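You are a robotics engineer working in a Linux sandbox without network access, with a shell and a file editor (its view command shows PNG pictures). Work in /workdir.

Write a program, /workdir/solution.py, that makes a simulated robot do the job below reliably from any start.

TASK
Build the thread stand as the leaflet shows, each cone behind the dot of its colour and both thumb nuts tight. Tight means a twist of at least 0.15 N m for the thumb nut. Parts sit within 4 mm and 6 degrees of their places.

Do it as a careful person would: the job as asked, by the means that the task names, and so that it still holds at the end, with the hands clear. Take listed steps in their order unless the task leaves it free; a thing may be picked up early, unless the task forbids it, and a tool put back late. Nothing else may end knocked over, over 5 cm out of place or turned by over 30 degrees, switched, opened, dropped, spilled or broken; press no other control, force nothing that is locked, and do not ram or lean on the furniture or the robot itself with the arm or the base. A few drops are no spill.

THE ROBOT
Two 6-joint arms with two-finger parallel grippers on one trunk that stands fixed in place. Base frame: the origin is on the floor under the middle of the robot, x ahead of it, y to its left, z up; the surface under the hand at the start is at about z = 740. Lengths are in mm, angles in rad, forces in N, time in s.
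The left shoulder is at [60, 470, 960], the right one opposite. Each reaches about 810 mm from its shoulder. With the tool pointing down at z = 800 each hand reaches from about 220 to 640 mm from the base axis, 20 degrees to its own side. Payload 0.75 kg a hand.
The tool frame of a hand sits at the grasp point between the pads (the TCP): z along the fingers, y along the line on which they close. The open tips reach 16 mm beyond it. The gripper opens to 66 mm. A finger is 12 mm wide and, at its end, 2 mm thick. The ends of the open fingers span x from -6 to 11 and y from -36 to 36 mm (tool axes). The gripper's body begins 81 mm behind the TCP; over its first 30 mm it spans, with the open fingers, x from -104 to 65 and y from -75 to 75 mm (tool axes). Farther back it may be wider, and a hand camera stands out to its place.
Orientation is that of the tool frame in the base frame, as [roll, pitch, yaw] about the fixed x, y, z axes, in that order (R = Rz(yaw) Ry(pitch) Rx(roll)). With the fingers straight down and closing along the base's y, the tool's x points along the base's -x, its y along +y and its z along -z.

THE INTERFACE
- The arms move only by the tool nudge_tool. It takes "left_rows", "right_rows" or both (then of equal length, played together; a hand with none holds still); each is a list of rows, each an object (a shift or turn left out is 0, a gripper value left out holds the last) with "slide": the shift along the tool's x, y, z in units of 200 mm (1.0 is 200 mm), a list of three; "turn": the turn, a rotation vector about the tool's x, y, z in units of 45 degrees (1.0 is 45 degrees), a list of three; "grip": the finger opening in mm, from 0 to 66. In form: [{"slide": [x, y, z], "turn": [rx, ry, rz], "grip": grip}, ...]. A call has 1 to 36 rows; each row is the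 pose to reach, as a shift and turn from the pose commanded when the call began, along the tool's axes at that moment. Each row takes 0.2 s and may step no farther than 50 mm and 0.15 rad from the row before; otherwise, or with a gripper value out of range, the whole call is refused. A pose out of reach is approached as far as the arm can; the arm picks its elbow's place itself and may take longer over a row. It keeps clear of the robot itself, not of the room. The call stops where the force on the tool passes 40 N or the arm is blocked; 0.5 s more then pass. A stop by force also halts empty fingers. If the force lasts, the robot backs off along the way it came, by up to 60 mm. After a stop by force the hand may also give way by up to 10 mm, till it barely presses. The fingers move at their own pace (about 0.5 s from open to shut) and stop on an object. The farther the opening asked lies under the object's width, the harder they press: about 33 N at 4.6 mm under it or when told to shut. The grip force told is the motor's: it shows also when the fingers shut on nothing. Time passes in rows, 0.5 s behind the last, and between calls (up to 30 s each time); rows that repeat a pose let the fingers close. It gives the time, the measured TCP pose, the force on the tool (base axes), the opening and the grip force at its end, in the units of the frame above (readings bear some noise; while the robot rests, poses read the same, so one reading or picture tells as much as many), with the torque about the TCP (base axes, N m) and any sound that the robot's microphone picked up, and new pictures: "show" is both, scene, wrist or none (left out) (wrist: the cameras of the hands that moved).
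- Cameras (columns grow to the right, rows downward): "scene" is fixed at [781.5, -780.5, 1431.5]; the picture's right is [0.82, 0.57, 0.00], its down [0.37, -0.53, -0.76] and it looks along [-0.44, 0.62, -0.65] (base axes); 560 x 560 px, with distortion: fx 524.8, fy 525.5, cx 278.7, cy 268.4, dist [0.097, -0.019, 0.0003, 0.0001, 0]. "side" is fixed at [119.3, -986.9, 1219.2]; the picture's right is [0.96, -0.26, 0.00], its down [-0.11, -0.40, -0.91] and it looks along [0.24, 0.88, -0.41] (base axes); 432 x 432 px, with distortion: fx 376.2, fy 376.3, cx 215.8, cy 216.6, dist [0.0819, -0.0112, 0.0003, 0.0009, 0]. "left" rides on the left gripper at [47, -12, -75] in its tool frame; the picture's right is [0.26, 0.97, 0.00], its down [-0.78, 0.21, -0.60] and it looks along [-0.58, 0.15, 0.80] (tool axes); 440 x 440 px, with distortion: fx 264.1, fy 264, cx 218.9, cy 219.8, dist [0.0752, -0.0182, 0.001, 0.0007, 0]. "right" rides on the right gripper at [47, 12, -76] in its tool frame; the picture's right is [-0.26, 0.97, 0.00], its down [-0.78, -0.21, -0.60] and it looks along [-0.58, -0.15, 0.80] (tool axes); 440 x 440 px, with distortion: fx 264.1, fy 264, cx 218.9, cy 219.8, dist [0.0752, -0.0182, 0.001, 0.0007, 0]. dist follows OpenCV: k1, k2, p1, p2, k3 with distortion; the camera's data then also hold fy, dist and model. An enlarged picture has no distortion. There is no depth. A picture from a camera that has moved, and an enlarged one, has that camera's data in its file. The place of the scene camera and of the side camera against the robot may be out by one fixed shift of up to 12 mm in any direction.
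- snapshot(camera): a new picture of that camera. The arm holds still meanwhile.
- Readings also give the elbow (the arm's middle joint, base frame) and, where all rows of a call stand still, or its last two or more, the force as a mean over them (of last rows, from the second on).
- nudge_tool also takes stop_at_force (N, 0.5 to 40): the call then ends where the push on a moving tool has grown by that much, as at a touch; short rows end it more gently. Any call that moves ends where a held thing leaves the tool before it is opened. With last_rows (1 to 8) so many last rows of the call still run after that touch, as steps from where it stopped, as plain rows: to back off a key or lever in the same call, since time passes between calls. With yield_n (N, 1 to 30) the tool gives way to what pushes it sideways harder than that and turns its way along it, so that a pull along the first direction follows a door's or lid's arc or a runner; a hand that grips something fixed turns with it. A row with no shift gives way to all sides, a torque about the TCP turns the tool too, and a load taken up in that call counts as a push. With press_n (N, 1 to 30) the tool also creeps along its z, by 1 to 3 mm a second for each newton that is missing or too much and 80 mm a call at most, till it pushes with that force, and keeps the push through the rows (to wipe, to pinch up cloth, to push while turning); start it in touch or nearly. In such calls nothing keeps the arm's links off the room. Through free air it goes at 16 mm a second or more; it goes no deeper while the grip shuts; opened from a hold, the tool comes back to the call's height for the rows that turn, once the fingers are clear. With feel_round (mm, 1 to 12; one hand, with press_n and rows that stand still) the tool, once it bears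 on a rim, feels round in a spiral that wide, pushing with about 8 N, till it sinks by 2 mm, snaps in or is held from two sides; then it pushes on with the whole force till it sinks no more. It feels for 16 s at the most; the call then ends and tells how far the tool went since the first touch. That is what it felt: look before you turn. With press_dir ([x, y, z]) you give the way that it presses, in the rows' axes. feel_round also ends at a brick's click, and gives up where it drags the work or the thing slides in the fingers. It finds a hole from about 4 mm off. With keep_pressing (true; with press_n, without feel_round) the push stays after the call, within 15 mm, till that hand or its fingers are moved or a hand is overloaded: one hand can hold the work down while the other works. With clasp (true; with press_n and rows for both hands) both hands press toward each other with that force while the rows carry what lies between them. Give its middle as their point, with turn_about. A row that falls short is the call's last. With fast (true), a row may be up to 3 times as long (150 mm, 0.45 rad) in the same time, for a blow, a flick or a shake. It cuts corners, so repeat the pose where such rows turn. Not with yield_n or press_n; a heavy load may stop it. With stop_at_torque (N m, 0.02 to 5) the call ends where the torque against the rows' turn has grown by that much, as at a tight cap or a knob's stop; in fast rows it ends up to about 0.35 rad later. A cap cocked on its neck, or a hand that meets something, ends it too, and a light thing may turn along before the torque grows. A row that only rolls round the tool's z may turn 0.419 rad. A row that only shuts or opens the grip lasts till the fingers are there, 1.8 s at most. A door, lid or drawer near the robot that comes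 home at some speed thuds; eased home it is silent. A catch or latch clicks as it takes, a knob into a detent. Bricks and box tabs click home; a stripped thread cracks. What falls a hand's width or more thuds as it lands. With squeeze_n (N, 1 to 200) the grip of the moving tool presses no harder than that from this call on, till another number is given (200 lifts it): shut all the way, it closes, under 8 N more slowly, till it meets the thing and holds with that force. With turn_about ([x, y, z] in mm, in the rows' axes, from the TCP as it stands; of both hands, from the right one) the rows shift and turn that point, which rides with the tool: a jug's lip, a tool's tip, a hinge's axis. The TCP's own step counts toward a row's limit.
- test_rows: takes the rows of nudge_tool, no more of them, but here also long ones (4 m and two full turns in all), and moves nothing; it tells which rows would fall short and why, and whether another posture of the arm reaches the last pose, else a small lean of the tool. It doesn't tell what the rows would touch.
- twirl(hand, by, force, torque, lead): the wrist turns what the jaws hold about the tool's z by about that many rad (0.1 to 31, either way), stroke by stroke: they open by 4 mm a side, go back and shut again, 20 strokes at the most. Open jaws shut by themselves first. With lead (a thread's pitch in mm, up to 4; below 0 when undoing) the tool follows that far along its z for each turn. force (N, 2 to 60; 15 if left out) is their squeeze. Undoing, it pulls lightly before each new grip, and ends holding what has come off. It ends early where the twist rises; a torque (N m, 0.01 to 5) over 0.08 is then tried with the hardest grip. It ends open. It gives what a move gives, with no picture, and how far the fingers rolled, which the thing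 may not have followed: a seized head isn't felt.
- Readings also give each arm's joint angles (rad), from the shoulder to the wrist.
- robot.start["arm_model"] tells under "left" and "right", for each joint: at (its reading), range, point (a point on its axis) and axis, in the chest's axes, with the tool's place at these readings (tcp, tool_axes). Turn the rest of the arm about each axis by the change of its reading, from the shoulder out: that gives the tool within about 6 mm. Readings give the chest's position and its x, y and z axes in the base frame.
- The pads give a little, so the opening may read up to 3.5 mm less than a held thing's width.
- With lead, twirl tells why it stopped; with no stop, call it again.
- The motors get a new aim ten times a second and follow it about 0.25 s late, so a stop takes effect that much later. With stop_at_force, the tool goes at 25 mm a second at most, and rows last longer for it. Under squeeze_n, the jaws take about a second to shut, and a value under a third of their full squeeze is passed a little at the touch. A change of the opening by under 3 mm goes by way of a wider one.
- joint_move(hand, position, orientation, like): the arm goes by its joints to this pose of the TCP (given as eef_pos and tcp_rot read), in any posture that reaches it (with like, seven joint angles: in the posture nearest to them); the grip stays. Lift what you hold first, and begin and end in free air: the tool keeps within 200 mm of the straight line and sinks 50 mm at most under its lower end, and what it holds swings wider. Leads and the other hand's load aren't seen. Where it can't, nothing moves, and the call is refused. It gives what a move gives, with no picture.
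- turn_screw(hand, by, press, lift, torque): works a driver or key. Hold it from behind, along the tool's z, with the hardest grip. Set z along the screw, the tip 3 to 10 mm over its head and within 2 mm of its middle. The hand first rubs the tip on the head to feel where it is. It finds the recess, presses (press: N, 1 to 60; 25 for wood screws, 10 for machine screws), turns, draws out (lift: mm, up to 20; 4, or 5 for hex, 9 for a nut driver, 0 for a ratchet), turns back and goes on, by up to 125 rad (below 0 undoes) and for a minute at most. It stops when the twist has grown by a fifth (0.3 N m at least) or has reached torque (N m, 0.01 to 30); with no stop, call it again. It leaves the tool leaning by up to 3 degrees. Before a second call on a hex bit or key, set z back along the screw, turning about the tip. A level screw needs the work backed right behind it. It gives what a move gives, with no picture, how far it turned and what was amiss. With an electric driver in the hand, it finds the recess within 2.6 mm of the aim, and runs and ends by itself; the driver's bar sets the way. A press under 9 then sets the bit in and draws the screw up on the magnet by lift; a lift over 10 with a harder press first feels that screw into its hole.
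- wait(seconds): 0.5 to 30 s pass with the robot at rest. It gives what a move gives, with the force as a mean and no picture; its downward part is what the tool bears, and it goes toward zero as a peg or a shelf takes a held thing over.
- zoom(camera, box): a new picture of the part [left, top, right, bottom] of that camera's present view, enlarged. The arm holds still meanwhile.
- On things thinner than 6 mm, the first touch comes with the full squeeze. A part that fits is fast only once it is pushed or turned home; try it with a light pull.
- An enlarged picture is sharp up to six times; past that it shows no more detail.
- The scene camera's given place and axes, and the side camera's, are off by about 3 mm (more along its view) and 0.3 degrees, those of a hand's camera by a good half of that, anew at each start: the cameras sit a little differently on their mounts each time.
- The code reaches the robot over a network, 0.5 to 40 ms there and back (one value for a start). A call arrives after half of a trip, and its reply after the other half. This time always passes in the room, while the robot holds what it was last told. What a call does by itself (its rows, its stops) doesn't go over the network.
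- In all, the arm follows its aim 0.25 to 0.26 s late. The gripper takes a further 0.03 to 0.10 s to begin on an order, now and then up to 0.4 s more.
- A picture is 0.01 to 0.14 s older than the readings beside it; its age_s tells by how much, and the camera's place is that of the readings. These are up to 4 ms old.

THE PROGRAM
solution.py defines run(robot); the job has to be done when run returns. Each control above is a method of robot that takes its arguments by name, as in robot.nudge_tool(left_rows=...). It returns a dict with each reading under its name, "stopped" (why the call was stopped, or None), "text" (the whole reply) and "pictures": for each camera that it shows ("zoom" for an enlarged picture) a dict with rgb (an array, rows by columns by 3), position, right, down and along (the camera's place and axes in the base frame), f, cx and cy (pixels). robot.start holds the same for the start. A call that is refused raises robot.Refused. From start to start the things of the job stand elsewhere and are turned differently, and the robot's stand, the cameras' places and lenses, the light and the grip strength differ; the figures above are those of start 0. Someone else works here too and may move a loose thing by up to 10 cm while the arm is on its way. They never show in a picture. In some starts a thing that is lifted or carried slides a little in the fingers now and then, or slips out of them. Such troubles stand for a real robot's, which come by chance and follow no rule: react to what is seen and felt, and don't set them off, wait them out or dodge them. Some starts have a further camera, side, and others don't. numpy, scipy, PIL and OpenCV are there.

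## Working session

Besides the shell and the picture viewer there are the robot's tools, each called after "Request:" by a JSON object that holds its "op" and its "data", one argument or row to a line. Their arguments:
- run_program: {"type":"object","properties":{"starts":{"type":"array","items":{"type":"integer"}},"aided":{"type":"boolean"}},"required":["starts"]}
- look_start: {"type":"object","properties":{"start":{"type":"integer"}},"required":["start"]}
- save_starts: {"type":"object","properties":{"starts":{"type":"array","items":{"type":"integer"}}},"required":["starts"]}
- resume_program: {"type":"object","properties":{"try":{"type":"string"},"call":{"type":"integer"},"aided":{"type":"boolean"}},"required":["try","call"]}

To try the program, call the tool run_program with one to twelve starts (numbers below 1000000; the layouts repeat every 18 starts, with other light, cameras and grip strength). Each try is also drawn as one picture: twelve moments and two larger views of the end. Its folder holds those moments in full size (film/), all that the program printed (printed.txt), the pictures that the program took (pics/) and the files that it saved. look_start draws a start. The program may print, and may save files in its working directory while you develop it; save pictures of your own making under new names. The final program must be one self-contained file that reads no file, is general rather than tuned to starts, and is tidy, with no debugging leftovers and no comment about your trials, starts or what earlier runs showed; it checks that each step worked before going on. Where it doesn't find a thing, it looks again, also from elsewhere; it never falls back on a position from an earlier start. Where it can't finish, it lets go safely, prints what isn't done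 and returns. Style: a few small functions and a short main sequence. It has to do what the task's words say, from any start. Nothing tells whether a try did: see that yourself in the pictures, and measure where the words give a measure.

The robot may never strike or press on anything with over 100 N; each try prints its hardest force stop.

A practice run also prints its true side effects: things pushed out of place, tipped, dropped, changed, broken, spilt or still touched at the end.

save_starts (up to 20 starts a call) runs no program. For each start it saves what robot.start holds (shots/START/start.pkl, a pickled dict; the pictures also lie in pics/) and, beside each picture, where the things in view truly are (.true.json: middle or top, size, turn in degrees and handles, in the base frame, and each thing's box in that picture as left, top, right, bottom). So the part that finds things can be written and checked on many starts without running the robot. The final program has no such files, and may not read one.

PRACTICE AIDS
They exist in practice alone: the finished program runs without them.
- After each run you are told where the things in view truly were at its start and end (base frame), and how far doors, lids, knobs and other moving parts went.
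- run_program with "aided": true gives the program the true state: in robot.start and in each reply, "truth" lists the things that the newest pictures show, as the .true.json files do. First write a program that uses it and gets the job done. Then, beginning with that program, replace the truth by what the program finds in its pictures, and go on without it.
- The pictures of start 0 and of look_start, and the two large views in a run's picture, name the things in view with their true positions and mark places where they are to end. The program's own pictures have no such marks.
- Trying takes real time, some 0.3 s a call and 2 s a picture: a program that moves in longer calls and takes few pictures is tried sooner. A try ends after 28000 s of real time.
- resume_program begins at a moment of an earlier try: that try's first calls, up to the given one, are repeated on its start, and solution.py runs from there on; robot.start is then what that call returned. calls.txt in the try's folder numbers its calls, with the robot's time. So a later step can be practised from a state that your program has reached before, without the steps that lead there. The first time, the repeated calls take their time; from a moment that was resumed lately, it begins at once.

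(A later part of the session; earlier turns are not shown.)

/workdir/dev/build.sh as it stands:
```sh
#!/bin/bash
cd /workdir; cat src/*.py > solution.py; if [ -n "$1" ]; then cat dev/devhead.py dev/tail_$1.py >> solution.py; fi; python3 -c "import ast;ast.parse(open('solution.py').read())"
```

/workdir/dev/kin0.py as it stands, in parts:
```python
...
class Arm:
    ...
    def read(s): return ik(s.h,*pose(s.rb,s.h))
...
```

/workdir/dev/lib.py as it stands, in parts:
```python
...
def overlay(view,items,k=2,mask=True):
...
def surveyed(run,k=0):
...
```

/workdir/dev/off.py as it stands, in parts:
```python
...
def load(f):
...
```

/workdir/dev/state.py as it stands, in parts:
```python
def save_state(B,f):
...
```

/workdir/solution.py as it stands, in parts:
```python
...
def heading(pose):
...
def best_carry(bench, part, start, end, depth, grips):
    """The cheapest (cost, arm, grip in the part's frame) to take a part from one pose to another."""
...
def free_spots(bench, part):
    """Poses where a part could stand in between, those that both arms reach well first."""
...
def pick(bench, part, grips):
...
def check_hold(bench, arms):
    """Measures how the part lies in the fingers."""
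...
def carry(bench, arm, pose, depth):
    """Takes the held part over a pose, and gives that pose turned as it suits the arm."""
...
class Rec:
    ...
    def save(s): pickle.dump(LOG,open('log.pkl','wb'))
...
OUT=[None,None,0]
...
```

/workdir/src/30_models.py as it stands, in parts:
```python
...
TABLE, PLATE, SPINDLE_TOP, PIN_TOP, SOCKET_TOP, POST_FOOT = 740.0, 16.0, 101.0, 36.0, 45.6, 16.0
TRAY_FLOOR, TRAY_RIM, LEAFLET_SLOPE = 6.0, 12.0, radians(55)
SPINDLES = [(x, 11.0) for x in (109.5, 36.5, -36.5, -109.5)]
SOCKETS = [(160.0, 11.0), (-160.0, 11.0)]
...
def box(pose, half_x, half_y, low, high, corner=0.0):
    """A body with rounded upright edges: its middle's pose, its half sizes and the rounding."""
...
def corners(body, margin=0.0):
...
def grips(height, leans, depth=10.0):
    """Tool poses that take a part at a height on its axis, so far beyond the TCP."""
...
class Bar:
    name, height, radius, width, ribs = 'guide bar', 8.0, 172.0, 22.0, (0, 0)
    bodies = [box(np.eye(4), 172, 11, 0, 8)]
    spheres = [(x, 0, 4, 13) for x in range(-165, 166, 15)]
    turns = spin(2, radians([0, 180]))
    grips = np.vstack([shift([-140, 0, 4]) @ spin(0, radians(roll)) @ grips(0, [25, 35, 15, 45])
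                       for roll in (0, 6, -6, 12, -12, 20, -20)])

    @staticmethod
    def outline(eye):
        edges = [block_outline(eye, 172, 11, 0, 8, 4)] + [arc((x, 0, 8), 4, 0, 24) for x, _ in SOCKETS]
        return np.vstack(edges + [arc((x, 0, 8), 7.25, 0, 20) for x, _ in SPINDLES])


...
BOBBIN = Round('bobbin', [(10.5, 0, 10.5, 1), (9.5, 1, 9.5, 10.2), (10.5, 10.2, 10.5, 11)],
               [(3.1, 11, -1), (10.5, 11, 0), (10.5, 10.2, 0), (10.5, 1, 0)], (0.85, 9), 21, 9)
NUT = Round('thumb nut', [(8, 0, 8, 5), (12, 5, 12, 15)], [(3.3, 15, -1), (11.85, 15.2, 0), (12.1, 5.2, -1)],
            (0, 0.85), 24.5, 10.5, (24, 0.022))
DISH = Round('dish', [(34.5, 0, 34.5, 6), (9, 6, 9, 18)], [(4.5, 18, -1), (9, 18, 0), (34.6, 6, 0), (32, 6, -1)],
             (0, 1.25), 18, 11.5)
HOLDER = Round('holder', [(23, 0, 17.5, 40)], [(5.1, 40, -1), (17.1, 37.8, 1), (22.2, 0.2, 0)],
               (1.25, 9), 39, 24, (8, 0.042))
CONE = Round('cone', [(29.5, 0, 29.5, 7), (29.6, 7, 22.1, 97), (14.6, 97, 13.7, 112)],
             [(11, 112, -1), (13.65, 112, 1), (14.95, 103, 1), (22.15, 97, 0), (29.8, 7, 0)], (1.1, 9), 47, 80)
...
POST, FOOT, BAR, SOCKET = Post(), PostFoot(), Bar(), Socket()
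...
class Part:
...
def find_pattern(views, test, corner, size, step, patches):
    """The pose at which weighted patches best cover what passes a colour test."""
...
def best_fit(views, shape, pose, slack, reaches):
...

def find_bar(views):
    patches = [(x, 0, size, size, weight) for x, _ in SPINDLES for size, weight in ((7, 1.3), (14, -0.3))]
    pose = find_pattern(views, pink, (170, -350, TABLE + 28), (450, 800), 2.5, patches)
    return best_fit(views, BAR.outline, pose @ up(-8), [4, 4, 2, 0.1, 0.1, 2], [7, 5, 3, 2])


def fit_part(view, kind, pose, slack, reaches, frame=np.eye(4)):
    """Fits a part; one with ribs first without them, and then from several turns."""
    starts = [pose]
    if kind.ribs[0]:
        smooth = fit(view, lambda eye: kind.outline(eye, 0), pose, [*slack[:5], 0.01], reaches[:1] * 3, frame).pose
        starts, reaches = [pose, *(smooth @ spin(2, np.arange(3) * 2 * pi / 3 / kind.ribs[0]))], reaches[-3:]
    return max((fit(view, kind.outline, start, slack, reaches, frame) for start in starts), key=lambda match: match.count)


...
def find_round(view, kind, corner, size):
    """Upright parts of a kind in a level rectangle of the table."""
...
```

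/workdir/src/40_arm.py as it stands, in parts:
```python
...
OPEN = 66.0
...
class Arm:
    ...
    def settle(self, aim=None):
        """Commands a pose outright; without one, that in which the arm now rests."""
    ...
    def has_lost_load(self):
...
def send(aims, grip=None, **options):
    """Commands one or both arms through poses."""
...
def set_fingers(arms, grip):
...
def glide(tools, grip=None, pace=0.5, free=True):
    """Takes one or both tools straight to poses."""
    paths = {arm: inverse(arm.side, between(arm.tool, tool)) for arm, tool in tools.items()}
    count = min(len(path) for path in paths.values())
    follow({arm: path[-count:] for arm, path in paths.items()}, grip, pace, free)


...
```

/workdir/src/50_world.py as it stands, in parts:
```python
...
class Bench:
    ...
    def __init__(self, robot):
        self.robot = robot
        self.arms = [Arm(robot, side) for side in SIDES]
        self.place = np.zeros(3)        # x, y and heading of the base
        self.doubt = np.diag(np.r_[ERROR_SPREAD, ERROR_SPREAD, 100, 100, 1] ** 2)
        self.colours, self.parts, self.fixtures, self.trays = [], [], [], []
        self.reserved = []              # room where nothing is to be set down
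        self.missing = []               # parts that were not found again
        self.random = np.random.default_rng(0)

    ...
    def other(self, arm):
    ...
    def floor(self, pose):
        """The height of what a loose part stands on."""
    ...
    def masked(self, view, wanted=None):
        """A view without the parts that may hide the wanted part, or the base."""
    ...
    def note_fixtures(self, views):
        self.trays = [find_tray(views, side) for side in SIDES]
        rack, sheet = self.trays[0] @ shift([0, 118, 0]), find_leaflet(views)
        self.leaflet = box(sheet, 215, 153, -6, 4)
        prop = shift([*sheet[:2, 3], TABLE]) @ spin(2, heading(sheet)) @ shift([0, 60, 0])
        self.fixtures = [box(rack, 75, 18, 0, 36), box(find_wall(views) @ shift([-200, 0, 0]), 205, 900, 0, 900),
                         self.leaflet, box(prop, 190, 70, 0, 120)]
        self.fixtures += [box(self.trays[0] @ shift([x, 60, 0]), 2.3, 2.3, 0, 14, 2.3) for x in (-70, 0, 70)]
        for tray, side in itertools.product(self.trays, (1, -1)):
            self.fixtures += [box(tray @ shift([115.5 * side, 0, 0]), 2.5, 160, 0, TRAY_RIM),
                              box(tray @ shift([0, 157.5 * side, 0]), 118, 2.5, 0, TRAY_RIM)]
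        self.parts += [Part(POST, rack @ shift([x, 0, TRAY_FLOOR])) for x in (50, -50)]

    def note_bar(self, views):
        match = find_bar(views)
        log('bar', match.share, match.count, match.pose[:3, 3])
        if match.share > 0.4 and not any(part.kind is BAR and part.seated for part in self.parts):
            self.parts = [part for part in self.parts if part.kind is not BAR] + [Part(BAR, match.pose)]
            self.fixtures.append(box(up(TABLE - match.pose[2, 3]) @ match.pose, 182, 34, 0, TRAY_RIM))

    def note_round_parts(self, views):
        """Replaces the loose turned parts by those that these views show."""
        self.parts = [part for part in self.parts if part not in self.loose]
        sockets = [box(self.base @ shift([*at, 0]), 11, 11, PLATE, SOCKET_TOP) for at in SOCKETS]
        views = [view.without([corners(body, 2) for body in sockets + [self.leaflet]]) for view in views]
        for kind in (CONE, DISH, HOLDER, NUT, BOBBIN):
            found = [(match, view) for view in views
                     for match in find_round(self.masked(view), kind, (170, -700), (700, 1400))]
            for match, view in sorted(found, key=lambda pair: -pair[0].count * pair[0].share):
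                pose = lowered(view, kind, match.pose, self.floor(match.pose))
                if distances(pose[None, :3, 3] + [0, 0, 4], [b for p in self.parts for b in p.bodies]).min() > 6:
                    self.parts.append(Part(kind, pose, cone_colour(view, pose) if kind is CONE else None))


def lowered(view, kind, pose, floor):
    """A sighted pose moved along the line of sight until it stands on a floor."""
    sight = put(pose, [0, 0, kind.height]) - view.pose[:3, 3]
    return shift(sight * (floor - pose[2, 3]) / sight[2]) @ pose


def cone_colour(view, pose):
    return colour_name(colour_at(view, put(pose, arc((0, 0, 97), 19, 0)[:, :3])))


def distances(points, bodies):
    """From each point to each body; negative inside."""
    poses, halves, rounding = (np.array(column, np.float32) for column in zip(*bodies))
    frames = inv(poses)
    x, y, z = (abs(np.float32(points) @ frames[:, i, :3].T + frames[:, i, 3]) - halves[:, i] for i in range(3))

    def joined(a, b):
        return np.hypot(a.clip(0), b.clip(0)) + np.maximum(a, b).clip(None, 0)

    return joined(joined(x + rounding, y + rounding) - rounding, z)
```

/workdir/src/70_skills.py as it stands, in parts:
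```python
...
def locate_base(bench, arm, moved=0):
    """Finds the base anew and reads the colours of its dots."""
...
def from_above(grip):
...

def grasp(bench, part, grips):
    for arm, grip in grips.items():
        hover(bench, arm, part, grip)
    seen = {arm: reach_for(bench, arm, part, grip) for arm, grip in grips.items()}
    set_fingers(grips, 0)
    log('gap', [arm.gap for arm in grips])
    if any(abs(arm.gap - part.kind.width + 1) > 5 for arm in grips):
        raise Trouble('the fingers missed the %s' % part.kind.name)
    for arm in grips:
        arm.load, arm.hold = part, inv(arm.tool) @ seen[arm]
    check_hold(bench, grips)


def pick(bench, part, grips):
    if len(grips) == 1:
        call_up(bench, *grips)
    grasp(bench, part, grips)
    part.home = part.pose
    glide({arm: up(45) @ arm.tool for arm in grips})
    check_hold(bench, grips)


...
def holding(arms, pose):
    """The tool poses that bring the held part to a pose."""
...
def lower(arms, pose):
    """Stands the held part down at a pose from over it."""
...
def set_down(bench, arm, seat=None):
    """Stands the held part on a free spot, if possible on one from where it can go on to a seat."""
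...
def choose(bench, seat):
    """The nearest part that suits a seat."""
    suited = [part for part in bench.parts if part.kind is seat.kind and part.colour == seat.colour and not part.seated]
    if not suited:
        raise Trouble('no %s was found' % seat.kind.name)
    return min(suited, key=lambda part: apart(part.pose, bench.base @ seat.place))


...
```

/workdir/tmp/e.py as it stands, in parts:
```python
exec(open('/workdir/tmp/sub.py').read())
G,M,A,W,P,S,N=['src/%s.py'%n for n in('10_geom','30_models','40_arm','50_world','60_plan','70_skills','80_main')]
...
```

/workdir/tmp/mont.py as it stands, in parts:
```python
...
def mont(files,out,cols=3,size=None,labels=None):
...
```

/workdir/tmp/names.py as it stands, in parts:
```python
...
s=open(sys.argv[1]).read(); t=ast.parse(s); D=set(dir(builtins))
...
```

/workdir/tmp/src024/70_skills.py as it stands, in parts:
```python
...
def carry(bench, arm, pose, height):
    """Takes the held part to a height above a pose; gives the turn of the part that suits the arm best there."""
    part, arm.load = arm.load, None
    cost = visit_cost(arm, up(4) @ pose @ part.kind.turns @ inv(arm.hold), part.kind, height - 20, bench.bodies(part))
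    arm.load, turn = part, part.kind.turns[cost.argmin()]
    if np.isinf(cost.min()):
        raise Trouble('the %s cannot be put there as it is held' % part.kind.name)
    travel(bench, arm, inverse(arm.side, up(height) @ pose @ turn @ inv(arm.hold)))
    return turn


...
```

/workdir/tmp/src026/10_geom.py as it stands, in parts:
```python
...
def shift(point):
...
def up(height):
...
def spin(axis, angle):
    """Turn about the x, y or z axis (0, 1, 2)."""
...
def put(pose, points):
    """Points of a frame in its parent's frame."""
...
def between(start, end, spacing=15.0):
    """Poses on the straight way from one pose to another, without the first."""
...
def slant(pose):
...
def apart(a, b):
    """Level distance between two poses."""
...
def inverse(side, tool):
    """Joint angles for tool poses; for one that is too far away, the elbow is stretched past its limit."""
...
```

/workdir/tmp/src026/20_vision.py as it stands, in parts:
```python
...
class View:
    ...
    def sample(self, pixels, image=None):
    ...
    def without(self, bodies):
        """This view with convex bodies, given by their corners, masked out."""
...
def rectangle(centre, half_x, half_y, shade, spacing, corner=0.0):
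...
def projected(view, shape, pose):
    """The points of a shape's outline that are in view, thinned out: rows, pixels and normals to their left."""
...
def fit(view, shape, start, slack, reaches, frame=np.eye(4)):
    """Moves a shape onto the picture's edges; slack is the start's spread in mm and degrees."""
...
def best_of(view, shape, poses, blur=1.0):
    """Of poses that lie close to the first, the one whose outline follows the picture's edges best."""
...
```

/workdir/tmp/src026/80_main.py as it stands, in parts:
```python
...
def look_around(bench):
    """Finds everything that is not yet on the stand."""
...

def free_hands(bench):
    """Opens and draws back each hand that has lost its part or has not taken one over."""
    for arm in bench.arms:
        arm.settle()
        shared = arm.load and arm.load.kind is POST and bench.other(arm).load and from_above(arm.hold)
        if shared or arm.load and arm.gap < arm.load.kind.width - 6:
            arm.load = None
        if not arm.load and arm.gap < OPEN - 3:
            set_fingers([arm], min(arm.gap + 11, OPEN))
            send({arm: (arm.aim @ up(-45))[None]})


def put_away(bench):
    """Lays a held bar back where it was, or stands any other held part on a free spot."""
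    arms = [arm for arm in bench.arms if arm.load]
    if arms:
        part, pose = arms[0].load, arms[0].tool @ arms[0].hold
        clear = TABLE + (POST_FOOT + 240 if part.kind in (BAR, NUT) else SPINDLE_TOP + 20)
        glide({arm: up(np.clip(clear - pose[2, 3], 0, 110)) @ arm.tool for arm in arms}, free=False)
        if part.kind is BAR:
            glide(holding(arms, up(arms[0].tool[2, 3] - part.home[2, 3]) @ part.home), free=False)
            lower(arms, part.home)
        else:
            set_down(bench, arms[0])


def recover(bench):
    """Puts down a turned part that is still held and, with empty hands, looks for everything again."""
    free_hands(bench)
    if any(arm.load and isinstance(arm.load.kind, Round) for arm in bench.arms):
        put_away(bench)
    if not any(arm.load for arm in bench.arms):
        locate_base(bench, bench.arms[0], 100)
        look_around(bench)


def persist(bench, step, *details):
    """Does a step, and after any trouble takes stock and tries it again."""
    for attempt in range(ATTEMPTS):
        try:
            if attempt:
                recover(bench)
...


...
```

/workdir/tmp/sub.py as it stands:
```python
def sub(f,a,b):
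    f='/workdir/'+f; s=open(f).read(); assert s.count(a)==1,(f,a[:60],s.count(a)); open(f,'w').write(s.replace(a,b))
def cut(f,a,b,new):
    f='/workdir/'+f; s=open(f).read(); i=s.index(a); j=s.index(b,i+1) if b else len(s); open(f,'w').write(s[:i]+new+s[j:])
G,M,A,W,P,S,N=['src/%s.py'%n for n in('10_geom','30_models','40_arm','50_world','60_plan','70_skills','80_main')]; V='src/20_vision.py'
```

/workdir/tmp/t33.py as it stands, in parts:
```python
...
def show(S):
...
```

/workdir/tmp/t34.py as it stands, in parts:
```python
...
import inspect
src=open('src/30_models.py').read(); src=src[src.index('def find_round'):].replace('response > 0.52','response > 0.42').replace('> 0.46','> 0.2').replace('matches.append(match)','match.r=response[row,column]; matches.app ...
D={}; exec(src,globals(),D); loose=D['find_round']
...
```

View /workdir/tmp/a.png

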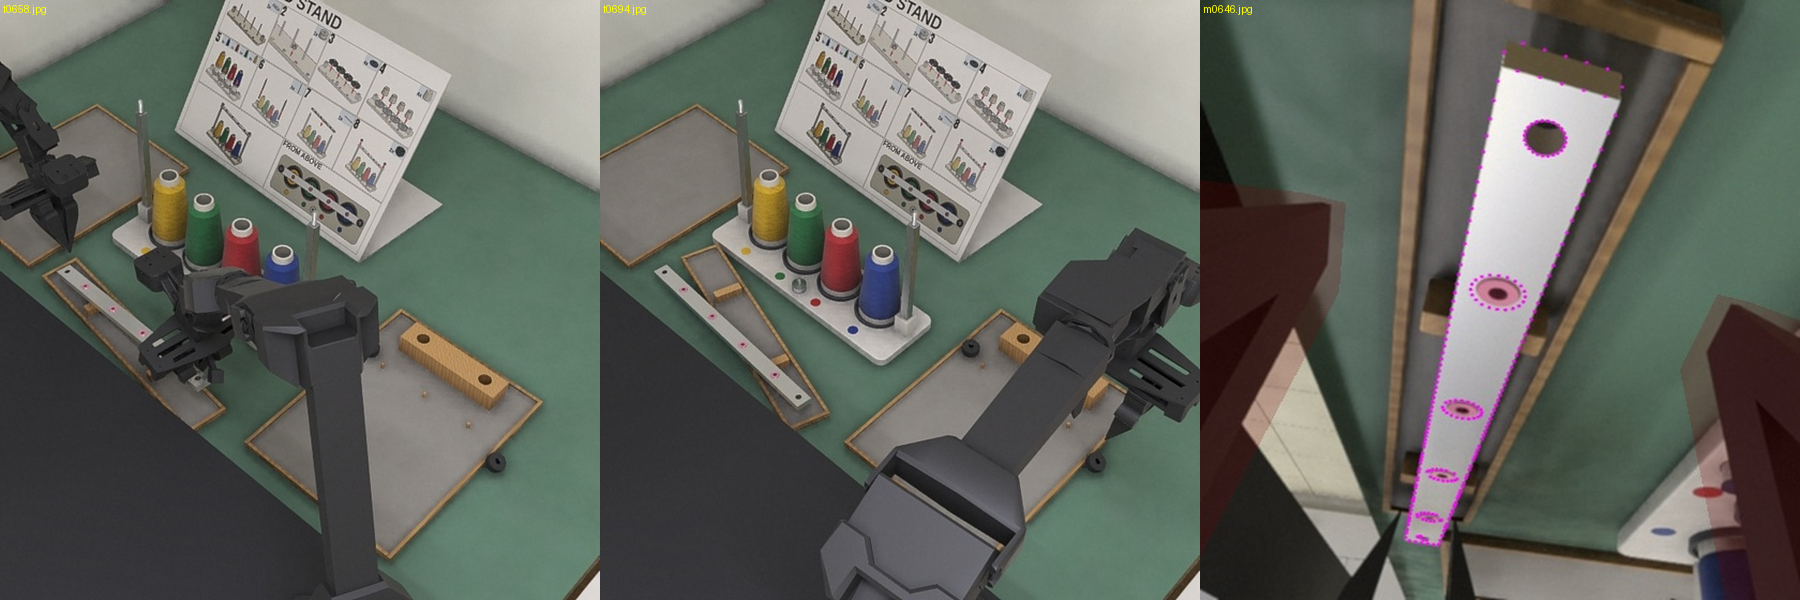

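```bash
cd /workdir && python3 - <<'E'
exec(open('tmp/sub.py').read())
sub(A,"""    paths = {arm: inverse(arm.side, between(arm.tool, tool)) for arm, tool in tools.items()}
    count = min(len(path) for path in paths.values())
""","""    paths = {arm: np.unwrap([arm.q, *inverse(arm.side, between(arm.tool, tool))], axis=0) for arm, tool in tools.items()}
    count = min(len(path) for path in paths.values()) - 1
""")
sub(M,"""    grips = np.vstack([shift([-140, 0, 4]) @ spin(0, radians(roll)) @ grips(0, [25, 35, 15, 45])
                       for roll in (0, 6, -6, 12, -12, 20, -20)])""","""    grips = np.vstack([shift([-140, 0, 4]) @ spin(0, radians(roll)) @ grips(0, [25, 35, 15, 45], depth)
                       for depth in (7, 11, 15) for roll in (0, 6, -6, 12, -12, 20, -20)])""")
cut(M,"def find_bar(","def fit_part(",'''def find_bar(views):
    """The guide bar by its eyelets: level on its blocks, or else lying lower."""
    patches = [(x, 0, size, size, weight) for x, _ in SPINDLES for size, weight in ((7, 1.3), (14, -0.3))]
    for height, tilt in ((28, 0.1), (24, 3), (16, 3), (8, 3)):
        pose = find_pattern(views, pink, (170, -350, TABLE + height), (450, 800), 2.5, patches) @ up(-BAR.height)
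        match = best_fit(views, BAR.outline, pose, [4, 4, 2, tilt, tilt, 2], [7, 5, 3, 2])
        if match.share > 0.6:
            break
    return match


''')
open('src/30_models.py','a').write('''def find_fallen(views, kind, spots):
    """A part that stands askew or lies on its side near one of these spots of the floor, or None."""
    middle = np.interp(kind.height / 2, kind.solids[:, [3, 5]].ravel(), kind.solids[:, [2, 4]].ravel())
    rests = [*kind.turns[::4] @ up(0.15 * kind.radius) @ spin(1, 0.15),
             *kind.turns @ up(middle) @ spin(1, pi / 2 + 0.08) @ up(-kind.height / 2)]
    around = shift([(0, 0, 0)] + [(x, y, 0) for x in range(-24, 25, 4) for y in range(-24, 25, 4)])
    for spot in spots:
        matches = []
        for view in sorted(views, key=lambda view: len(projected(view, kind.outline, spot @ rests[-1])[0]))[-2:]:
            for rest in rests:
                start = best_of(view, kind.outline, around @ spot @ rest, 2.5)
                matches.append((fit(view, kind.outline, start, [4, 4, 4, 6, 6, 5], [10, 7, 4, 3], up(kind.height / 2)), view))
        match, view = max(matches, key=lambda pair: pair[0].count * pair[0].share)
        log('fallen', spot[:3, 3], match.share, match.count, match.pose[:3, 3], np.degrees(slant(match.pose)), view=view, shape=kind.outline, pose=match.pose)
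        if match.share > 0.7 and match.count > 45:
            return match


''')
cut(W,"    def note_bar(","def lowered(",'''    def note_bar(self, views):
        match = find_bar(views)
        log('bar', match.share, match.count, match.pose[:3, 3])
        if match.share > 0.4 and not any(part.kind is BAR and part.seated for part in self.parts):
            self.parts = [part for part in self.parts if part.kind is not BAR] + [Part(BAR, match.pose)]

    def note_round_parts(self, views):
        """Replaces the loose turned parts by those that these views show."""
        former, self.missing = self.loose + self.missing, []
        self.parts = [part for part in self.parts if part not in former]
        sockets = [box(self.base @ shift([*at, 0]), 11, 11, PLATE, SOCKET_TOP) for at in SOCKETS]
        views = [view.without([corners(body, 2) for body in sockets + [self.leaflet]]) for view in views]
        for kind in (CONE, DISH, HOLDER, NUT, BOBBIN):
            found = [(match, view) for view in views
                     for match in find_round(self.masked(view), kind, (170, -700), (700, 1400))]
            for match, view in sorted(found, key=lambda pair: -pair[0].count * pair[0].share):
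                pose = lowered(view, kind, match.pose, self.floor(match.pose))
                if distances(pose[None, :3, 3] + [0, 0, 4], [b for p in self.parts for b in p.bodies]).min() > 6:
                    self.parts.append(Part(kind, pose, cone_colour(view, pose) if kind is CONE else None))
        former.sort(key=lambda part: -min([apart(part.pose, twin.pose) for twin in alike(self.loose, part)] + [999]))
        for part in former:
            if len(alike(self.loose + self.missing, part)) < len(alike(former, part)):
                self.note_fallen(part, [self.masked(view) for view in views])

    def note_fallen(self, part, views):
        """Searches ever farther from where a part was last seen."""
        steps = sorted(itertools.product(range(-200, 201, 50), range(-200, 201, 50), [0]), key=norm)
        spots = shift(np.add(steps, [*part.pose[:2, 3], 0]))
        match = find_fallen(views, part.kind, [up(self.floor(spot)) @ spot for spot in spots])
        if match:
            self.parts.append(Part(part.kind, match.pose, part.colour))
        else:
            self.missing.append(part)


def alike(parts, sample):
    return [part for part in parts if part.kind is sample.kind and part.colour == sample.colour]


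''')
cut(W,"        for tray, side in itertools.product(self.trays, (1, -1)):","        self.parts += [Part(POST","""        bar, brims = find_bar(views).pose, []
        for tray, x, y in [(tray, 118, 160) for tray in self.trays] + [(up(TABLE - bar[2, 3]) @ bar, 182, 30)]:
            brims.append(put(tray, rectangle((0, 0, 0), x, y, 0, 10)[:, :3])[:, :2])
            self.fixtures += [box(tray, x, y, 0, TRAY_FLOOR - 3)]
            self.fixtures += [box(tray @ shift([side * (x - 2.5), 0, 0]), 2.5, y, 0, TRAY_RIM) for side in (1, -1)]
            self.fixtures += [box(tray @ shift([0, side * (y - 2.5), 0]), x, 2.5, 0, TRAY_RIM) for side in (1, -1)]
        self.worktop = cv2.convexHull(np.float32(np.vstack(brims)))
""")
sub(W,"""        self.reserved = [] ""","""        self.leaflet = None
        self.worktop = None             # the stretch of table that the trays span
        self.reserved = [] """)
sub(S,"suited = [part for part in bench.parts if part.kind is seat.kind and part.colour == seat.colour and not part.seated]","suited = [part for part in alike(bench.parts, seat) if not part.seated]")
cut(N,"def free_hands(","def persist(",'''def free_hands(bench):
    """Opens and draws back each hand that has lost its part or has not taken one over."""
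    for arm in bench.arms:
        arm.settle()
        if arm.has_lost_load():
            arm.load.pose, arm.load = arm.load.home, None
    for arm in bench.arms:
        if arm.load and arm.load.kind is POST and bench.other(arm).load and from_above(arm.hold):
            arm.load = None
        if not arm.load and arm.gap < OPEN - 3:
            set_fingers([arm], min(arm.gap + 11, OPEN))
            send({arm: (arm.aim @ up(-45))[None]})


def put_away(bench):
    """Lays a held bar back where it was, or stands any other held part on a free spot."""
    arms = [arm for arm in bench.arms if arm.load]
    if not arms:
        return
    part, pose = arms[0].load, arms[0].tool @ arms[0].hold
    if bench.floor(pose) == TABLE + PLATE:
        clear = TABLE + (POST_FOOT + 240 if part.kind in (BAR, NUT) else SPINDLE_TOP + 20)
        glide({arm: up(np.clip(clear - pose[2, 3], 0, 110)) @ arm.tool for arm in arms}, free=False)
    if part.kind is BAR:
        glide(holding(arms, up(pose[2, 3] - part.home[2, 3]) @ part.home), free=False)
        lower(arms, part.home)
    else:
        set_down(bench, arms[0])


def recover(bench):
    """Puts down a turned part, or the bar if one hand has lost it, and with empty hands looks for everything again."""
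    free_hands(bench)
    held = [arm.load.kind for arm in bench.arms if arm.load]
    if held not in ([POST], [BAR, BAR]):
        put_away(bench)
        locate_base(bench, bench.arms[0], 100)
        look_around(bench)


''')
sub(S,"""    grasp(bench, part, grips)
    part.home = part.pose
    glide(""","""    part.home = part.pose
    grasp(bench, part, grips)
    part.home = part.pose
    glide(""")
E
tail -c 600 src/30_models.py | head -3; grep -n "def find_fallen" -B4 src/30_models.py
cat > tmp/t35.py <<'E'
exec(open('dev/lib.py').read())
B,wide,close=surveyed(sys.argv[1],int(sys.argv[2])); ims=[]; t=time.time()
def log(*a,view=None,shape=None,pose=None,**k):
    print('%.0fs'%(time.time()-t),*[np.round(x,2) if not isinstance(x,str) else x for x in a],flush=True)
    if view: ims.append(overlay(view,[(shape,pose,(255,0,255))],1)); mont(ims[-8:],'tmp/a.png',4)
    if len(ims)>11: sys.exit()
print([(p.kind.name,p.colour,p.pose[:3,3].round()) for p in B.loose])
B.note_round_parts(close)
print([(p.kind.name,p.colour,p.pose[:3,3].round()) for p in B.loose])
E
python3 tmp/t35.py 026_start51 1
```

```text
kind.outline, spot @ rests[-1])[0]))[-2:]:
            for rest in rests:
                start = best_of(view, kind.outline, around @ spot @ rest, 2.5)
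307-            matches.append(match)
308-    return matches
309-
310-
311:def find_fallen(views, kind, spots):
[('cone', 'blue', array([394., 382., 746.])), ('cone', 'red', array([394., 492., 746.])), ('cone', 'green', array([460., 170., 873.])), ('thumb nut', None, array([ 440., -118.,  746.])), ('thumb nut', None, array([ 422., -285.,  746.]))]
8s fallen [460.13 170.06 756.  ] 0.6 33 [432.91 248.68 791.26] 98.69
9s fallen [410.13 170.06 756.  ] 0.6 33 [432.68 248.65 791.84] 98.91
10s fallen [460.13 120.06 756.  ] 0.8 33 [421.51  84.73 784.  ] 96.37
11s fallen [460.13 220.06 756.  ] 0.58 38 [446.06 258.48 781.02] 92.1
12s fallen [510.13 170.06 740.  ] 0.28 27 [507.26 248.14 766.34] 94.38
13s fallen [410.13 120.06 756.  ] 0.78 32 [419.92  76.89 786.46] 93.08
14s fallen [410.13 220.06 756.  ] 0.92 36 [387.87 149.28 793.88] 96.09
15s fallen [510.13 120.06 740.  ] 0.27 29 [501.65 192.23 767.68] 92.07
17s fallen [510.13 220.06 740.  ] 0.27 28 [494.44 163.15 776.26] 103.23
18s fallen [360.13 170.06 756.  ] 0.71 30 [375.64 129.26 795.1 ] 104.7
19s fallen [460.13  70.06 740.  ] 0.55 31 [416.85  10.18 768.14] 95.82
21s fallen [460.13 270.06 756.  ] 0.63 75 [479.23 298.83 760.42] 4.6
```

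View /workdir/tmp/a.png

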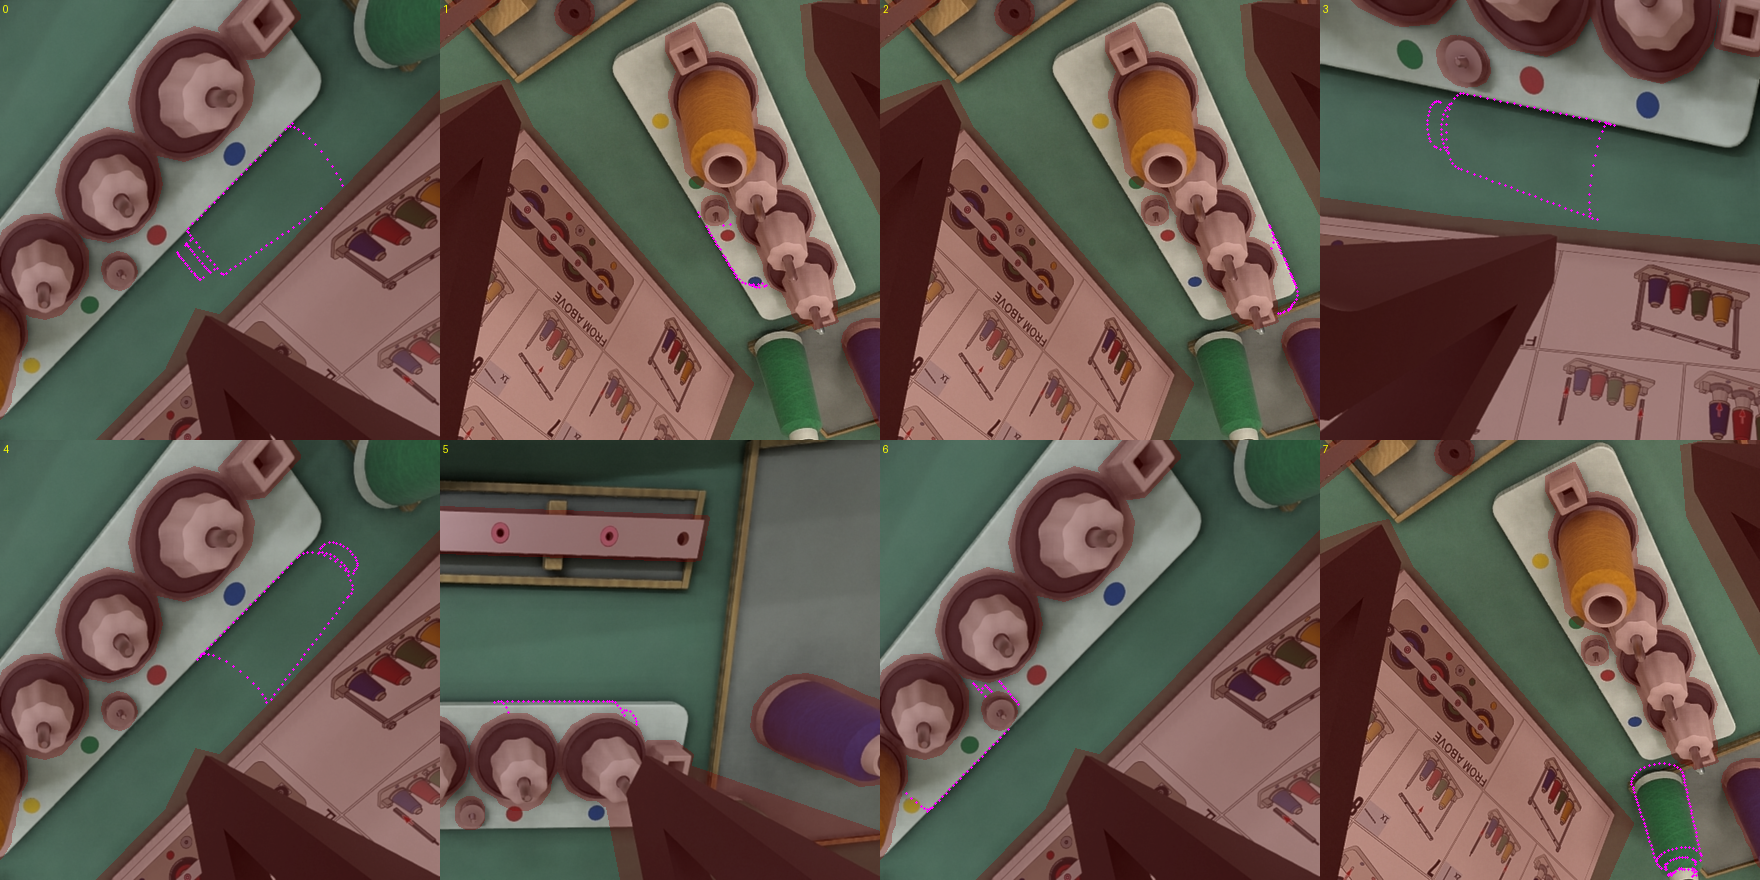

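```bash
cd /workdir && python3 - <<'E'
exec(open('tmp/sub.py').read())
cut(M,"def find_fallen(",None,'''def clearest(views, kind, pose, count):
    return sorted(views, key=lambda view: len(projected(view, kind.outline, pose)[0]))[-count:]


def find_fallen(views, kind, spot):
    """The pose of a part that stands askew or lies on its side close to a spot of the floor, or None."""
    girth = np.interp(kind.height / 2, kind.solids[:, [3, 5]].ravel(), kind.solids[:, [2, 4]].ravel())
    rests = [*kind.turns[::4] @ up(0.15 * kind.radius) @ spin(1, 0.15),
             *kind.turns @ up(girth) @ spin(1, pi / 2 + 0.08) @ up(-kind.height / 2)]
    around = shift([(0, 0, 0), *itertools.product(range(-24, 25, 4), range(-24, 25, 4), [0])]) @ spot
    refit = partial(fit, shape=kind.outline, slack=[5, 5, 5, 6, 6, 5], reaches=[12, 8, 5, 3], frame=up(kind.height / 2))
    best = max((refit(view, start=best_of(view, kind.outline, around @ rest, 2.5))
                for view in clearest(views, kind, spot @ rests[-1], 2) for rest in rests), key=lambda match: match.count)
    shares = []
    for view in clearest(views, kind, best.pose, 5) * 2:
        match = refit(view, start=best.pose)
        shares.append(match.share * (match.count > 40))
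        best = match if shares[-1] > 0.5 else best
    log('fallen', spot[:3, 3], shares[-5:], best.count, best.pose[:3, 3], np.degrees(slant(best.pose)), view=view, shape=kind.outline, pose=best.pose)
    return best.pose if np.median(shares[-5:]) > 0.6 else None


''')
cut(W,"    def note_fallen(","def alike(",'''    def note_fallen(self, part, views):
        """Searches ever farther from where a part was last seen."""
        for step in sorted(itertools.product(range(-250, 251, 50), repeat=2), key=norm):
            spot = shift([*part.pose[:2, 3] + step, 0])
            pose = find_fallen(views, part.kind, up(self.floor(spot)) @ spot)
            if pose is not None:
                return self.parts.append(Part(part.kind, pose, part.colour))
        self.missing.append(part)


''')
sub(N,"""            arm.load.pose, arm.load = arm.load.home, None
""","""            part, arm.load = arm.load, None
            part.pose = part.home if part.kind is POST else part.pose
""")
E
sed -i 's/len(ims)>11/len(ims)>40/' tmp/t35.py; python3 tmp/t35.py 026_start51 1 | tail -16
```

```text
24s fallen [360.13 120.06 756.  ] [0. 0. 0. 0. 0.] 27 [384.81 190.26 782.9 ] 95.45
26s fallen [360.13 220.06 740.  ] [0. 0. 0. 0. 0.] 34 [386.4  178.68 770.09] 92.83
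27s fallen [410.13  70.06 756.  ] [0. 0. 0. 0. 0.] 32 [416.48 103.78 794.56] 105.06
29s fallen [410.13 270.06 756.  ] [0.   0.   0.   0.56 0.55] 54 [460.34 254.54 782.77] 102.02
30s fallen [510.13  70.06 740.  ] [0. 0. 0. 0. 0.] 32 [495.29 105.29 745.73] 14.52
32s fallen [510.13 270.06 740.  ] [0. 0. 0. 0. 0.] 29 [497.47 197.25 778.15] 103.38
33s fallen [560.13 120.06 740.  ] [0. 0. 0. 0. 0.] 0 [560.13 108.06 744.44] 8.59
35s fallen [560.13 220.06 740.  ] [0. 0. 0. 0. 0.] 24 [590.01 239.5  779.1 ] 104.26
36s fallen [360.13  70.06 756.  ] [0. 0. 0. 0. 0.] 33 [442.06  38.17 786.69] 92.44
38s fallen [360.13 270.06 740.  ] [0. 0. 0. 0. 0.] 37 [327.45 208.77 770.67] 99.62
39s fallen [560.13  70.06 740.  ] [0. 0. 0. 0. 0.] 0 [560.13  70.06 744.44] 8.59
41s fallen [560.13 270.06 740.  ] [0. 0. 0. 0. 0.] 23 [589.82 248.38 764.3 ] 88.36
42s fallen [310.13 170.06 740.  ] [0. 0. 0. 0. 0.] 28 [249.66 147.   773.94] 97.37
44s fallen [460.13  20.06 740.  ] [0. 0. 0. 0. 0.] 29 [485.26  65.94 773.76] 96.93
46s fallen [460.13 320.06 740.  ] [0.   0.8  0.91 0.94 0.88] 150 [489.19 330.55 747.73] 7.56
[('cone', 'blue', array([394., 382., 746.])), ('cone', 'red', array([394., 492., 746.])), ('thumb nut', None, array([ 422., -285.,  746.])), ('thumb nut', None, array([ 440., -117.,  746.])), ('cone', 'green', array([489., 331., 748.]))]
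```

View /workdir/tmp/a.png

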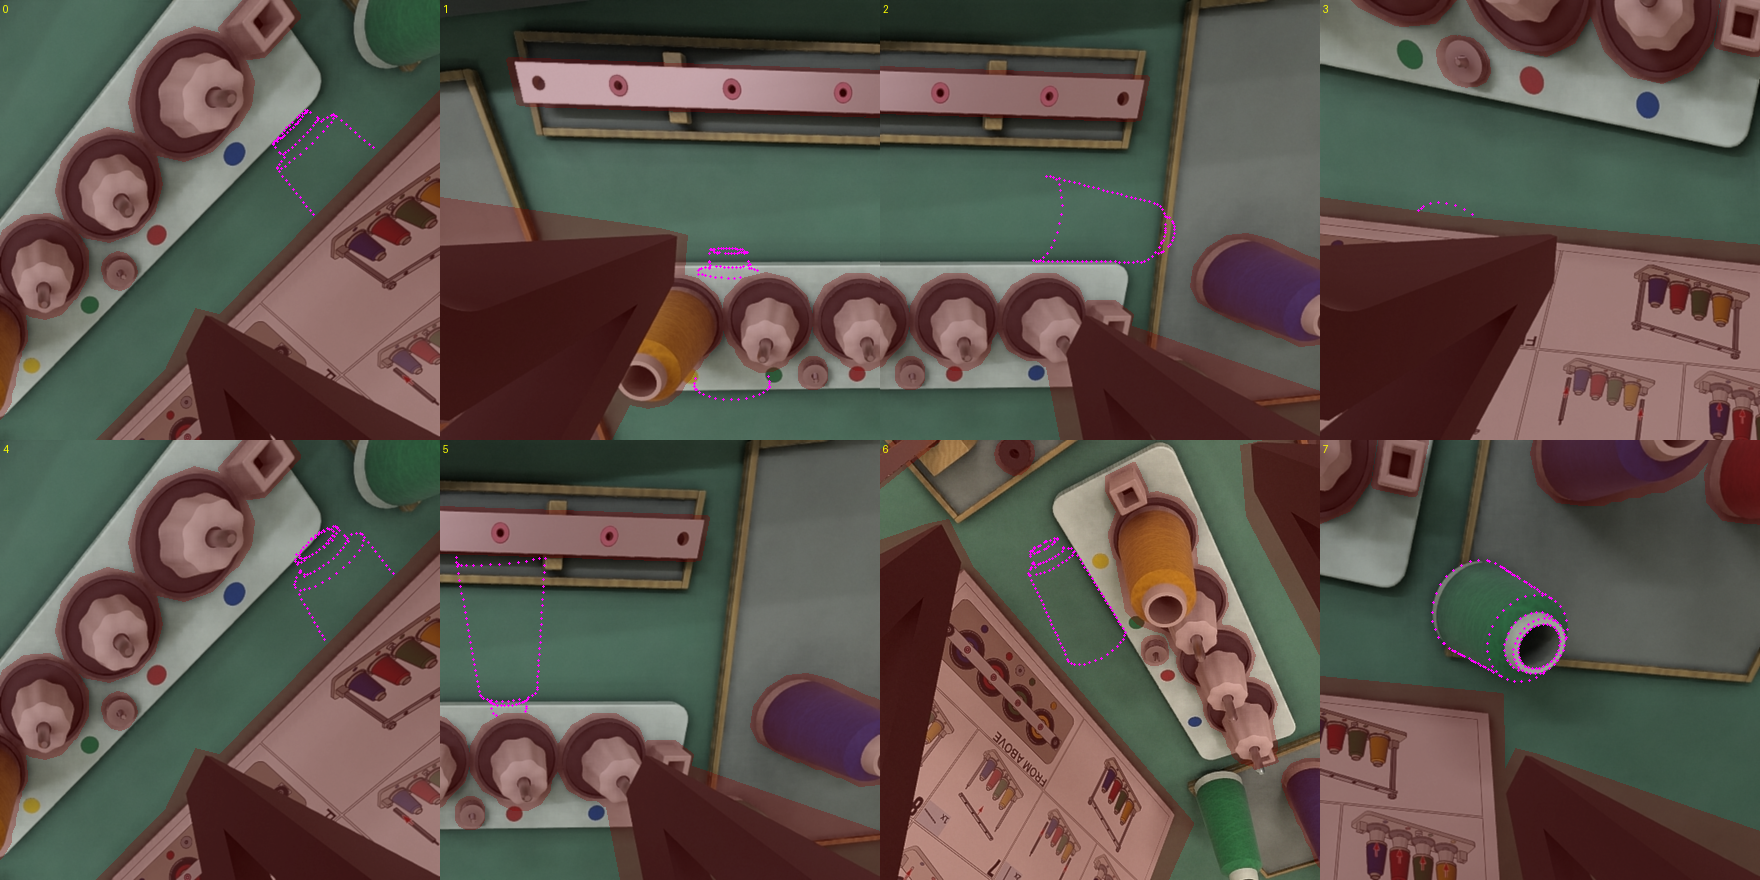

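```bash
cd /workdir && cat > dev/tail_d.py <<'E'
main=run
gr=get_ready
def get_ready(bench):
    gr(bench); rng=np.random.default_rng(int(bench.place[0]*10))
    def drop(part,topple=0):
        cost,arm,grip=best_carry(bench,part,part.pose,part.pose,60,part.kind.grips[:5])
        if np.isinf(cost): return
        pick(bench,part,{arm:grip})
        if topple:
            spot=free_spots(bench,part); spot=[s for s in spot if s[2,3]<750][0]
            pose=carry(bench,arm,spot,10)
            glide(holding([arm],up(25)@pose@spin(2,heading(inv(pose)@arm.tool))@spin(1,0.6)))
            set_fingers([arm],66)
        else:
            glide({arm:up(rng.uniform(0,40))@arm.tool})
            glide({arm:shift([*rng.uniform(-8,8,2),30])@arm.tool},66)
        glide({arm:up(40)@arm.tool}); log('DROP',part.kind.name,part.pose[:3,3]); arm.load=None
    K=lambda k:[p for p in bench.loose if p.kind is k]
    for p in K(BOBBIN)+K(DISH)[:2]+K(HOLDER)[:2]+K(NUT)+K(CONE)[:1]: drop(p)
    drop(K(CONE)[1],1)
    log('dropped',snap=1)
    recover(bench)
lb=lift_bar; N=[0]
def lift_bar(bench,bar,goal,height):
    N[0]+=1
    if N[0]>1: return lb(bench,bar,goal,height)
    global glide
    g=glide; p=pick
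    def pick2(*a):
        p(*a); arm=bench.arms[1]; set_fingers([arm],40); set_fingers([arm],0); check_hold(bench,bench.arms)
    globals()['pick']=pick2
    try: lb(bench,bar,goal,height)
    finally: globals()['pick']=p
def run(robot):
    rb=OUT[1]=Rec(robot)
    try: main(rb); log('END',snap=1)
    except Exception as e: log('CRASH',repr(e),traceback.extract_tb(e.__traceback__)[-1].lineno,snap=1); print('CRASH',repr(e))
    finally: rb.save()
E
dev/build.sh && python3 tmp/names.py solution.py; cat tmp/t12.py; cat dev/dry.py
```

```text
undefined {'log'}
once ['run']
exec(open('dev/dry.py').read()); exec(open('dev/state.py').read())
def locate_base(B,arm,moved=0): B.place[:2]+=best_slide(B)[:2]*.7; LOGS.append('pull')
def dry(B,n):
    t=time.time(); TIME[0]=0; LOGS.clear(); seat=None; B.reserved=[]
    try:
        for seat in list_seats(B):
            LOGS.append(seat.kind.name[0].upper()); (fit_bar if seat.kind is BAR else fit_on)(B,seat)
            if seat.kind is BOBBIN: draw_base_closer(B)
    except Trouble as e: print('!!!!',seat.kind.name,e)
    print(n,round(TIME[0]),round(time.time()-t),' '.join(l.replace(' ','') for l in LOGS if len(sys.argv)>2 or l[0] in 'tUpr'),flush=True)
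for n in eval(sys.argv[1]):
    if os.path.exists(f'tmp/state{n}.pkl'): dry(load_state(Bench(Fake(n)),f'tmp/state{n}.pkl'),n)
exec(open('/workdir/dev/lib.py').read())
KINDS={k.name:k for k in (BOBBIN,NUT,DISH,HOLDER,CONE,POST,BAR)}
def drybench(n):
    B=Bench(Fake(n)); B.colours=['blue','red','green','yellow']
    B.place,B.trays,B.fixtures,B.leaflet,P=pickle.load(open(f'/workdir/tmp/bench{n}.pkl','rb')); B.parts=[Part(KINDS[k],p,c) for k,p,c in P]; return B
TIME=[0]; LOGS=[]
def follow(paths,grip=None,pace=2.0,free=True):
    TIME[0]+=.7+.2*((np.max([a.lengths(p) for a,p in paths.items()],0)/pace).astype(int)+1).sum()
    if pace==.6: LOGS.append('tight')
    for a,p in paths.items():
        if a.leeway(p[-1]).min()<-.05 and pace<.6: LOGS.append('UNREACH%s'%np.degrees(p[-1]).round())
        a.errors=a.errors*0; a.play=a.play*0; a.reading=np.array(p[-1]); a.gap=a.gap if grip is None else grip
LAST=[None]
def set_fingers(arms,grip):
    for a in arms: a.gap=grip or LAST[0].kind.width
def measure(bench,arm,part,*a,**k):
    LAST[0]=part; v=arm.start_view; v.pose=arm.tool@arm.mount; return Match(part.pose,1,100)
Bench.sight_base=lambda *a,**k:True
def log(*a,**k):
    if a[0] in('relay','direct','plan'): LOGS.append(' '.join(str(np.round(x)) if not isinstance(x,str) else x[0] for x in a).replace('.0',''))
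```

```bash
cd /workdir && cat > tmp/t36.py <<'E'
exec(open('dev/lib.py').read())
for R in sorted(glob.glob('runs/'+sys.argv[1])):
    n=int(R.split('start')[1]); B,wide,close=surveyed(R[5:]); B.parts=[]; B.note_fixtures(wide); B.note_bar(wide); B.note_round_parts(close)
    save_state(B,f'tmp/state{n}.pkl'); print(n,len(B.parts),end='; ',flush=True)
E
sed -i 's/Bench(Fake(n))/Bench(Fake(n%18))/' tmp/t12.py
(python3 tmp/t36.py '025*'; python3 tmp/t12.py 23,25,28,32,34,35,36,38,39,40,42,44) > tmp/o1.txt 2>&1 &
(python3 tmp/t36.py '026*'; python3 tmp/t12.py 45,47,48,49,51,54,55,59,60,62,64,70) > tmp/o2.txt 2>&1; wait; cat tmp/o1.txt tmp/o2.txt | cut -c1-260
```

```text
23 18; 25 18; 28 18; 32 18; 34 18; 35 18; 36 18; 38 18; 39 18; 40 18; 42 18; 44 18; 23 443 27 pull r[346.0.740.]14 r[346.0.740.]13 tight pr105-751907[300.60.900.] tight pr23 pl01 tight r[346.0.740.]7 tight
25 468 25 r[358.0.740.]24 pull r[394.24.756.]14 r[394.24.756.]15 r[370.-168.746.]15 pr105-751907[300.60.900.] tight pr01 pl01 r[298.-144.746.]10
28 445 26 prd[402.-140.746.] r[370.-168.746.]0 pull r[394.0.756.]14 r[394.0.756.]15 pr105-751907[300.60.900.] tight pr02 pl03 tight r[334.0.740.]7 tight
32 477 26 r[298.0.740.]23 r[370.-48.756.]16 tight r[262.-264.746.]9 tight r[298.48.740.]0 tight pr105-751907[300.60.900.] tight pr45 pl811 r[298.0.740.]7
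34 426 24 r[310.0.740.]13 tight pr105-751907[300.60.900.] tight pr22 pl1824 tight r[310.0.740.]7 tight tight tight
35 451 25 r[370.0.756.]23 pull r[382.48.756.]14 r[382.48.756.]14 pr105-751907[300.60.900.] tight pr02 pl24 r[298.-144.746.]10 tight tight
36 408 25 tight r[334.-48.756.]15 pr105-751907[300.60.900.] tight pr1425 pl7480 r[286.0.740.]8 tight tight
38 441 24 tight r[346.24.740.]13 r[346.24.740.]13 pr105-751907[300.60.900.] tight pr02 pl02 tight r[346.0.740.]7 tight
39 451 29 r[334.0.740.]23 r[334.0.740.]13 r[334.0.740.]13 tight pr105-751907[300.60.900.] tight pr25 pl01 r[334.0.740.]8 tight
40 445 23 r[406.0.756.]15 r[406.0.756.]15 tight pr105-751907[300.60.900.] tight pr01 pl01 r[346.0.740.]8 tight tight
42 453 29 r[322.0.740.]23 pull r[334.0.740.]13 r[334.0.740.]13 tight pr105-751907[300.60.900.] tight pr23 pl26 tight r[334.0.740.]7
44 480 27 r[430.-72.756.]20 r[418.-264.746.]10 r[382.72.740.]3 prc[591.283.746.] r[382.144.740.]0 pr105-751907[300.60.900.] tight pr01 pl01 r[382.0.740.]12 tight tight
45 18; 47 18; 48 18; 49 18; 51 18; 54 18; 55 18; 59 18; 60 18; 62 18; 64 18; 70 18; 45 375 15 tight pr105-751907[300.60.900.] tight pr24 pl1618
47 407 18 r[346.0.756.]14 tight tight pr105-751907[300.60.900.] tight pr26 pl01 r[250.-192.746.]14 tight
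48 470 29 tight r[322.0.740.]24 r[322.-24.740.]13 r[322.-24.740.]13 pr105-751907[300.60.900.] tight pr26 pl01 tight r[322.0.740.]7 tight r[322.0.740.]10
49 420 18 r[358.0.756.]16 r[358.0.756.]15 pr105-751907[300.60.900.] tight pr01 pl01 r[250.-192.746.]14
51 450 25 r[298.0.740.]23 r[298.0.740.]13 r[298.0.740.]13 pr105-751907[300.60.900.] tight pr2225 pl02 r[286.-48.740.]8 tight tight tight tight
54 411 24 tight r[334.-48.756.]15 pr105-751907[300.60.900.] tight pr2229 pl1823 r[286.0.740.]8 tight tight
55 460 27 r[322.0.740.]24 r[334.0.740.]13 r[334.0.740.]13 r[370.-216.746.]14 pr105-751907[300.60.900.] tight pr46 pl03 r[334.0.740.]7
59 443 26 pull r[346.0.740.]14 r[346.0.740.]14 tight pr105-751907[300.60.900.] tight pr23 pl01 tight r[346.0.740.]7 tight
60 457 30 r[322.0.740.]23 pull r[334.0.740.]13 r[334.0.740.]13 tight pr105-751907[300.60.900.] tight pr23 pl25 tight r[334.0.740.]7 tight
62 475 28 r[430.-72.756.]20 r[466.-264.746.]10 r[382.72.740.]3 prc[590.281.746.] r[382.144.740.]0 pr105-751907[300.60.900.] tight pr01 pl01 r[382.0.740.]12 tight tight
64 467 24 prd[403.-139.746.] r[370.-168.746.]0 pull r[394.0.756.]14 r[394.0.756.]15 pr105-751907[300.60.900.] tight pr02 pl03 tight r[334.0.740.]7 tight tight tight tight
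70 439 30 r[310.0.740.]13 tight r[310.0.740.]0 pr105-751907[300.60.900.] tight pr23 pl1823 tight r[310.0.740.]7 tight tight tight
```

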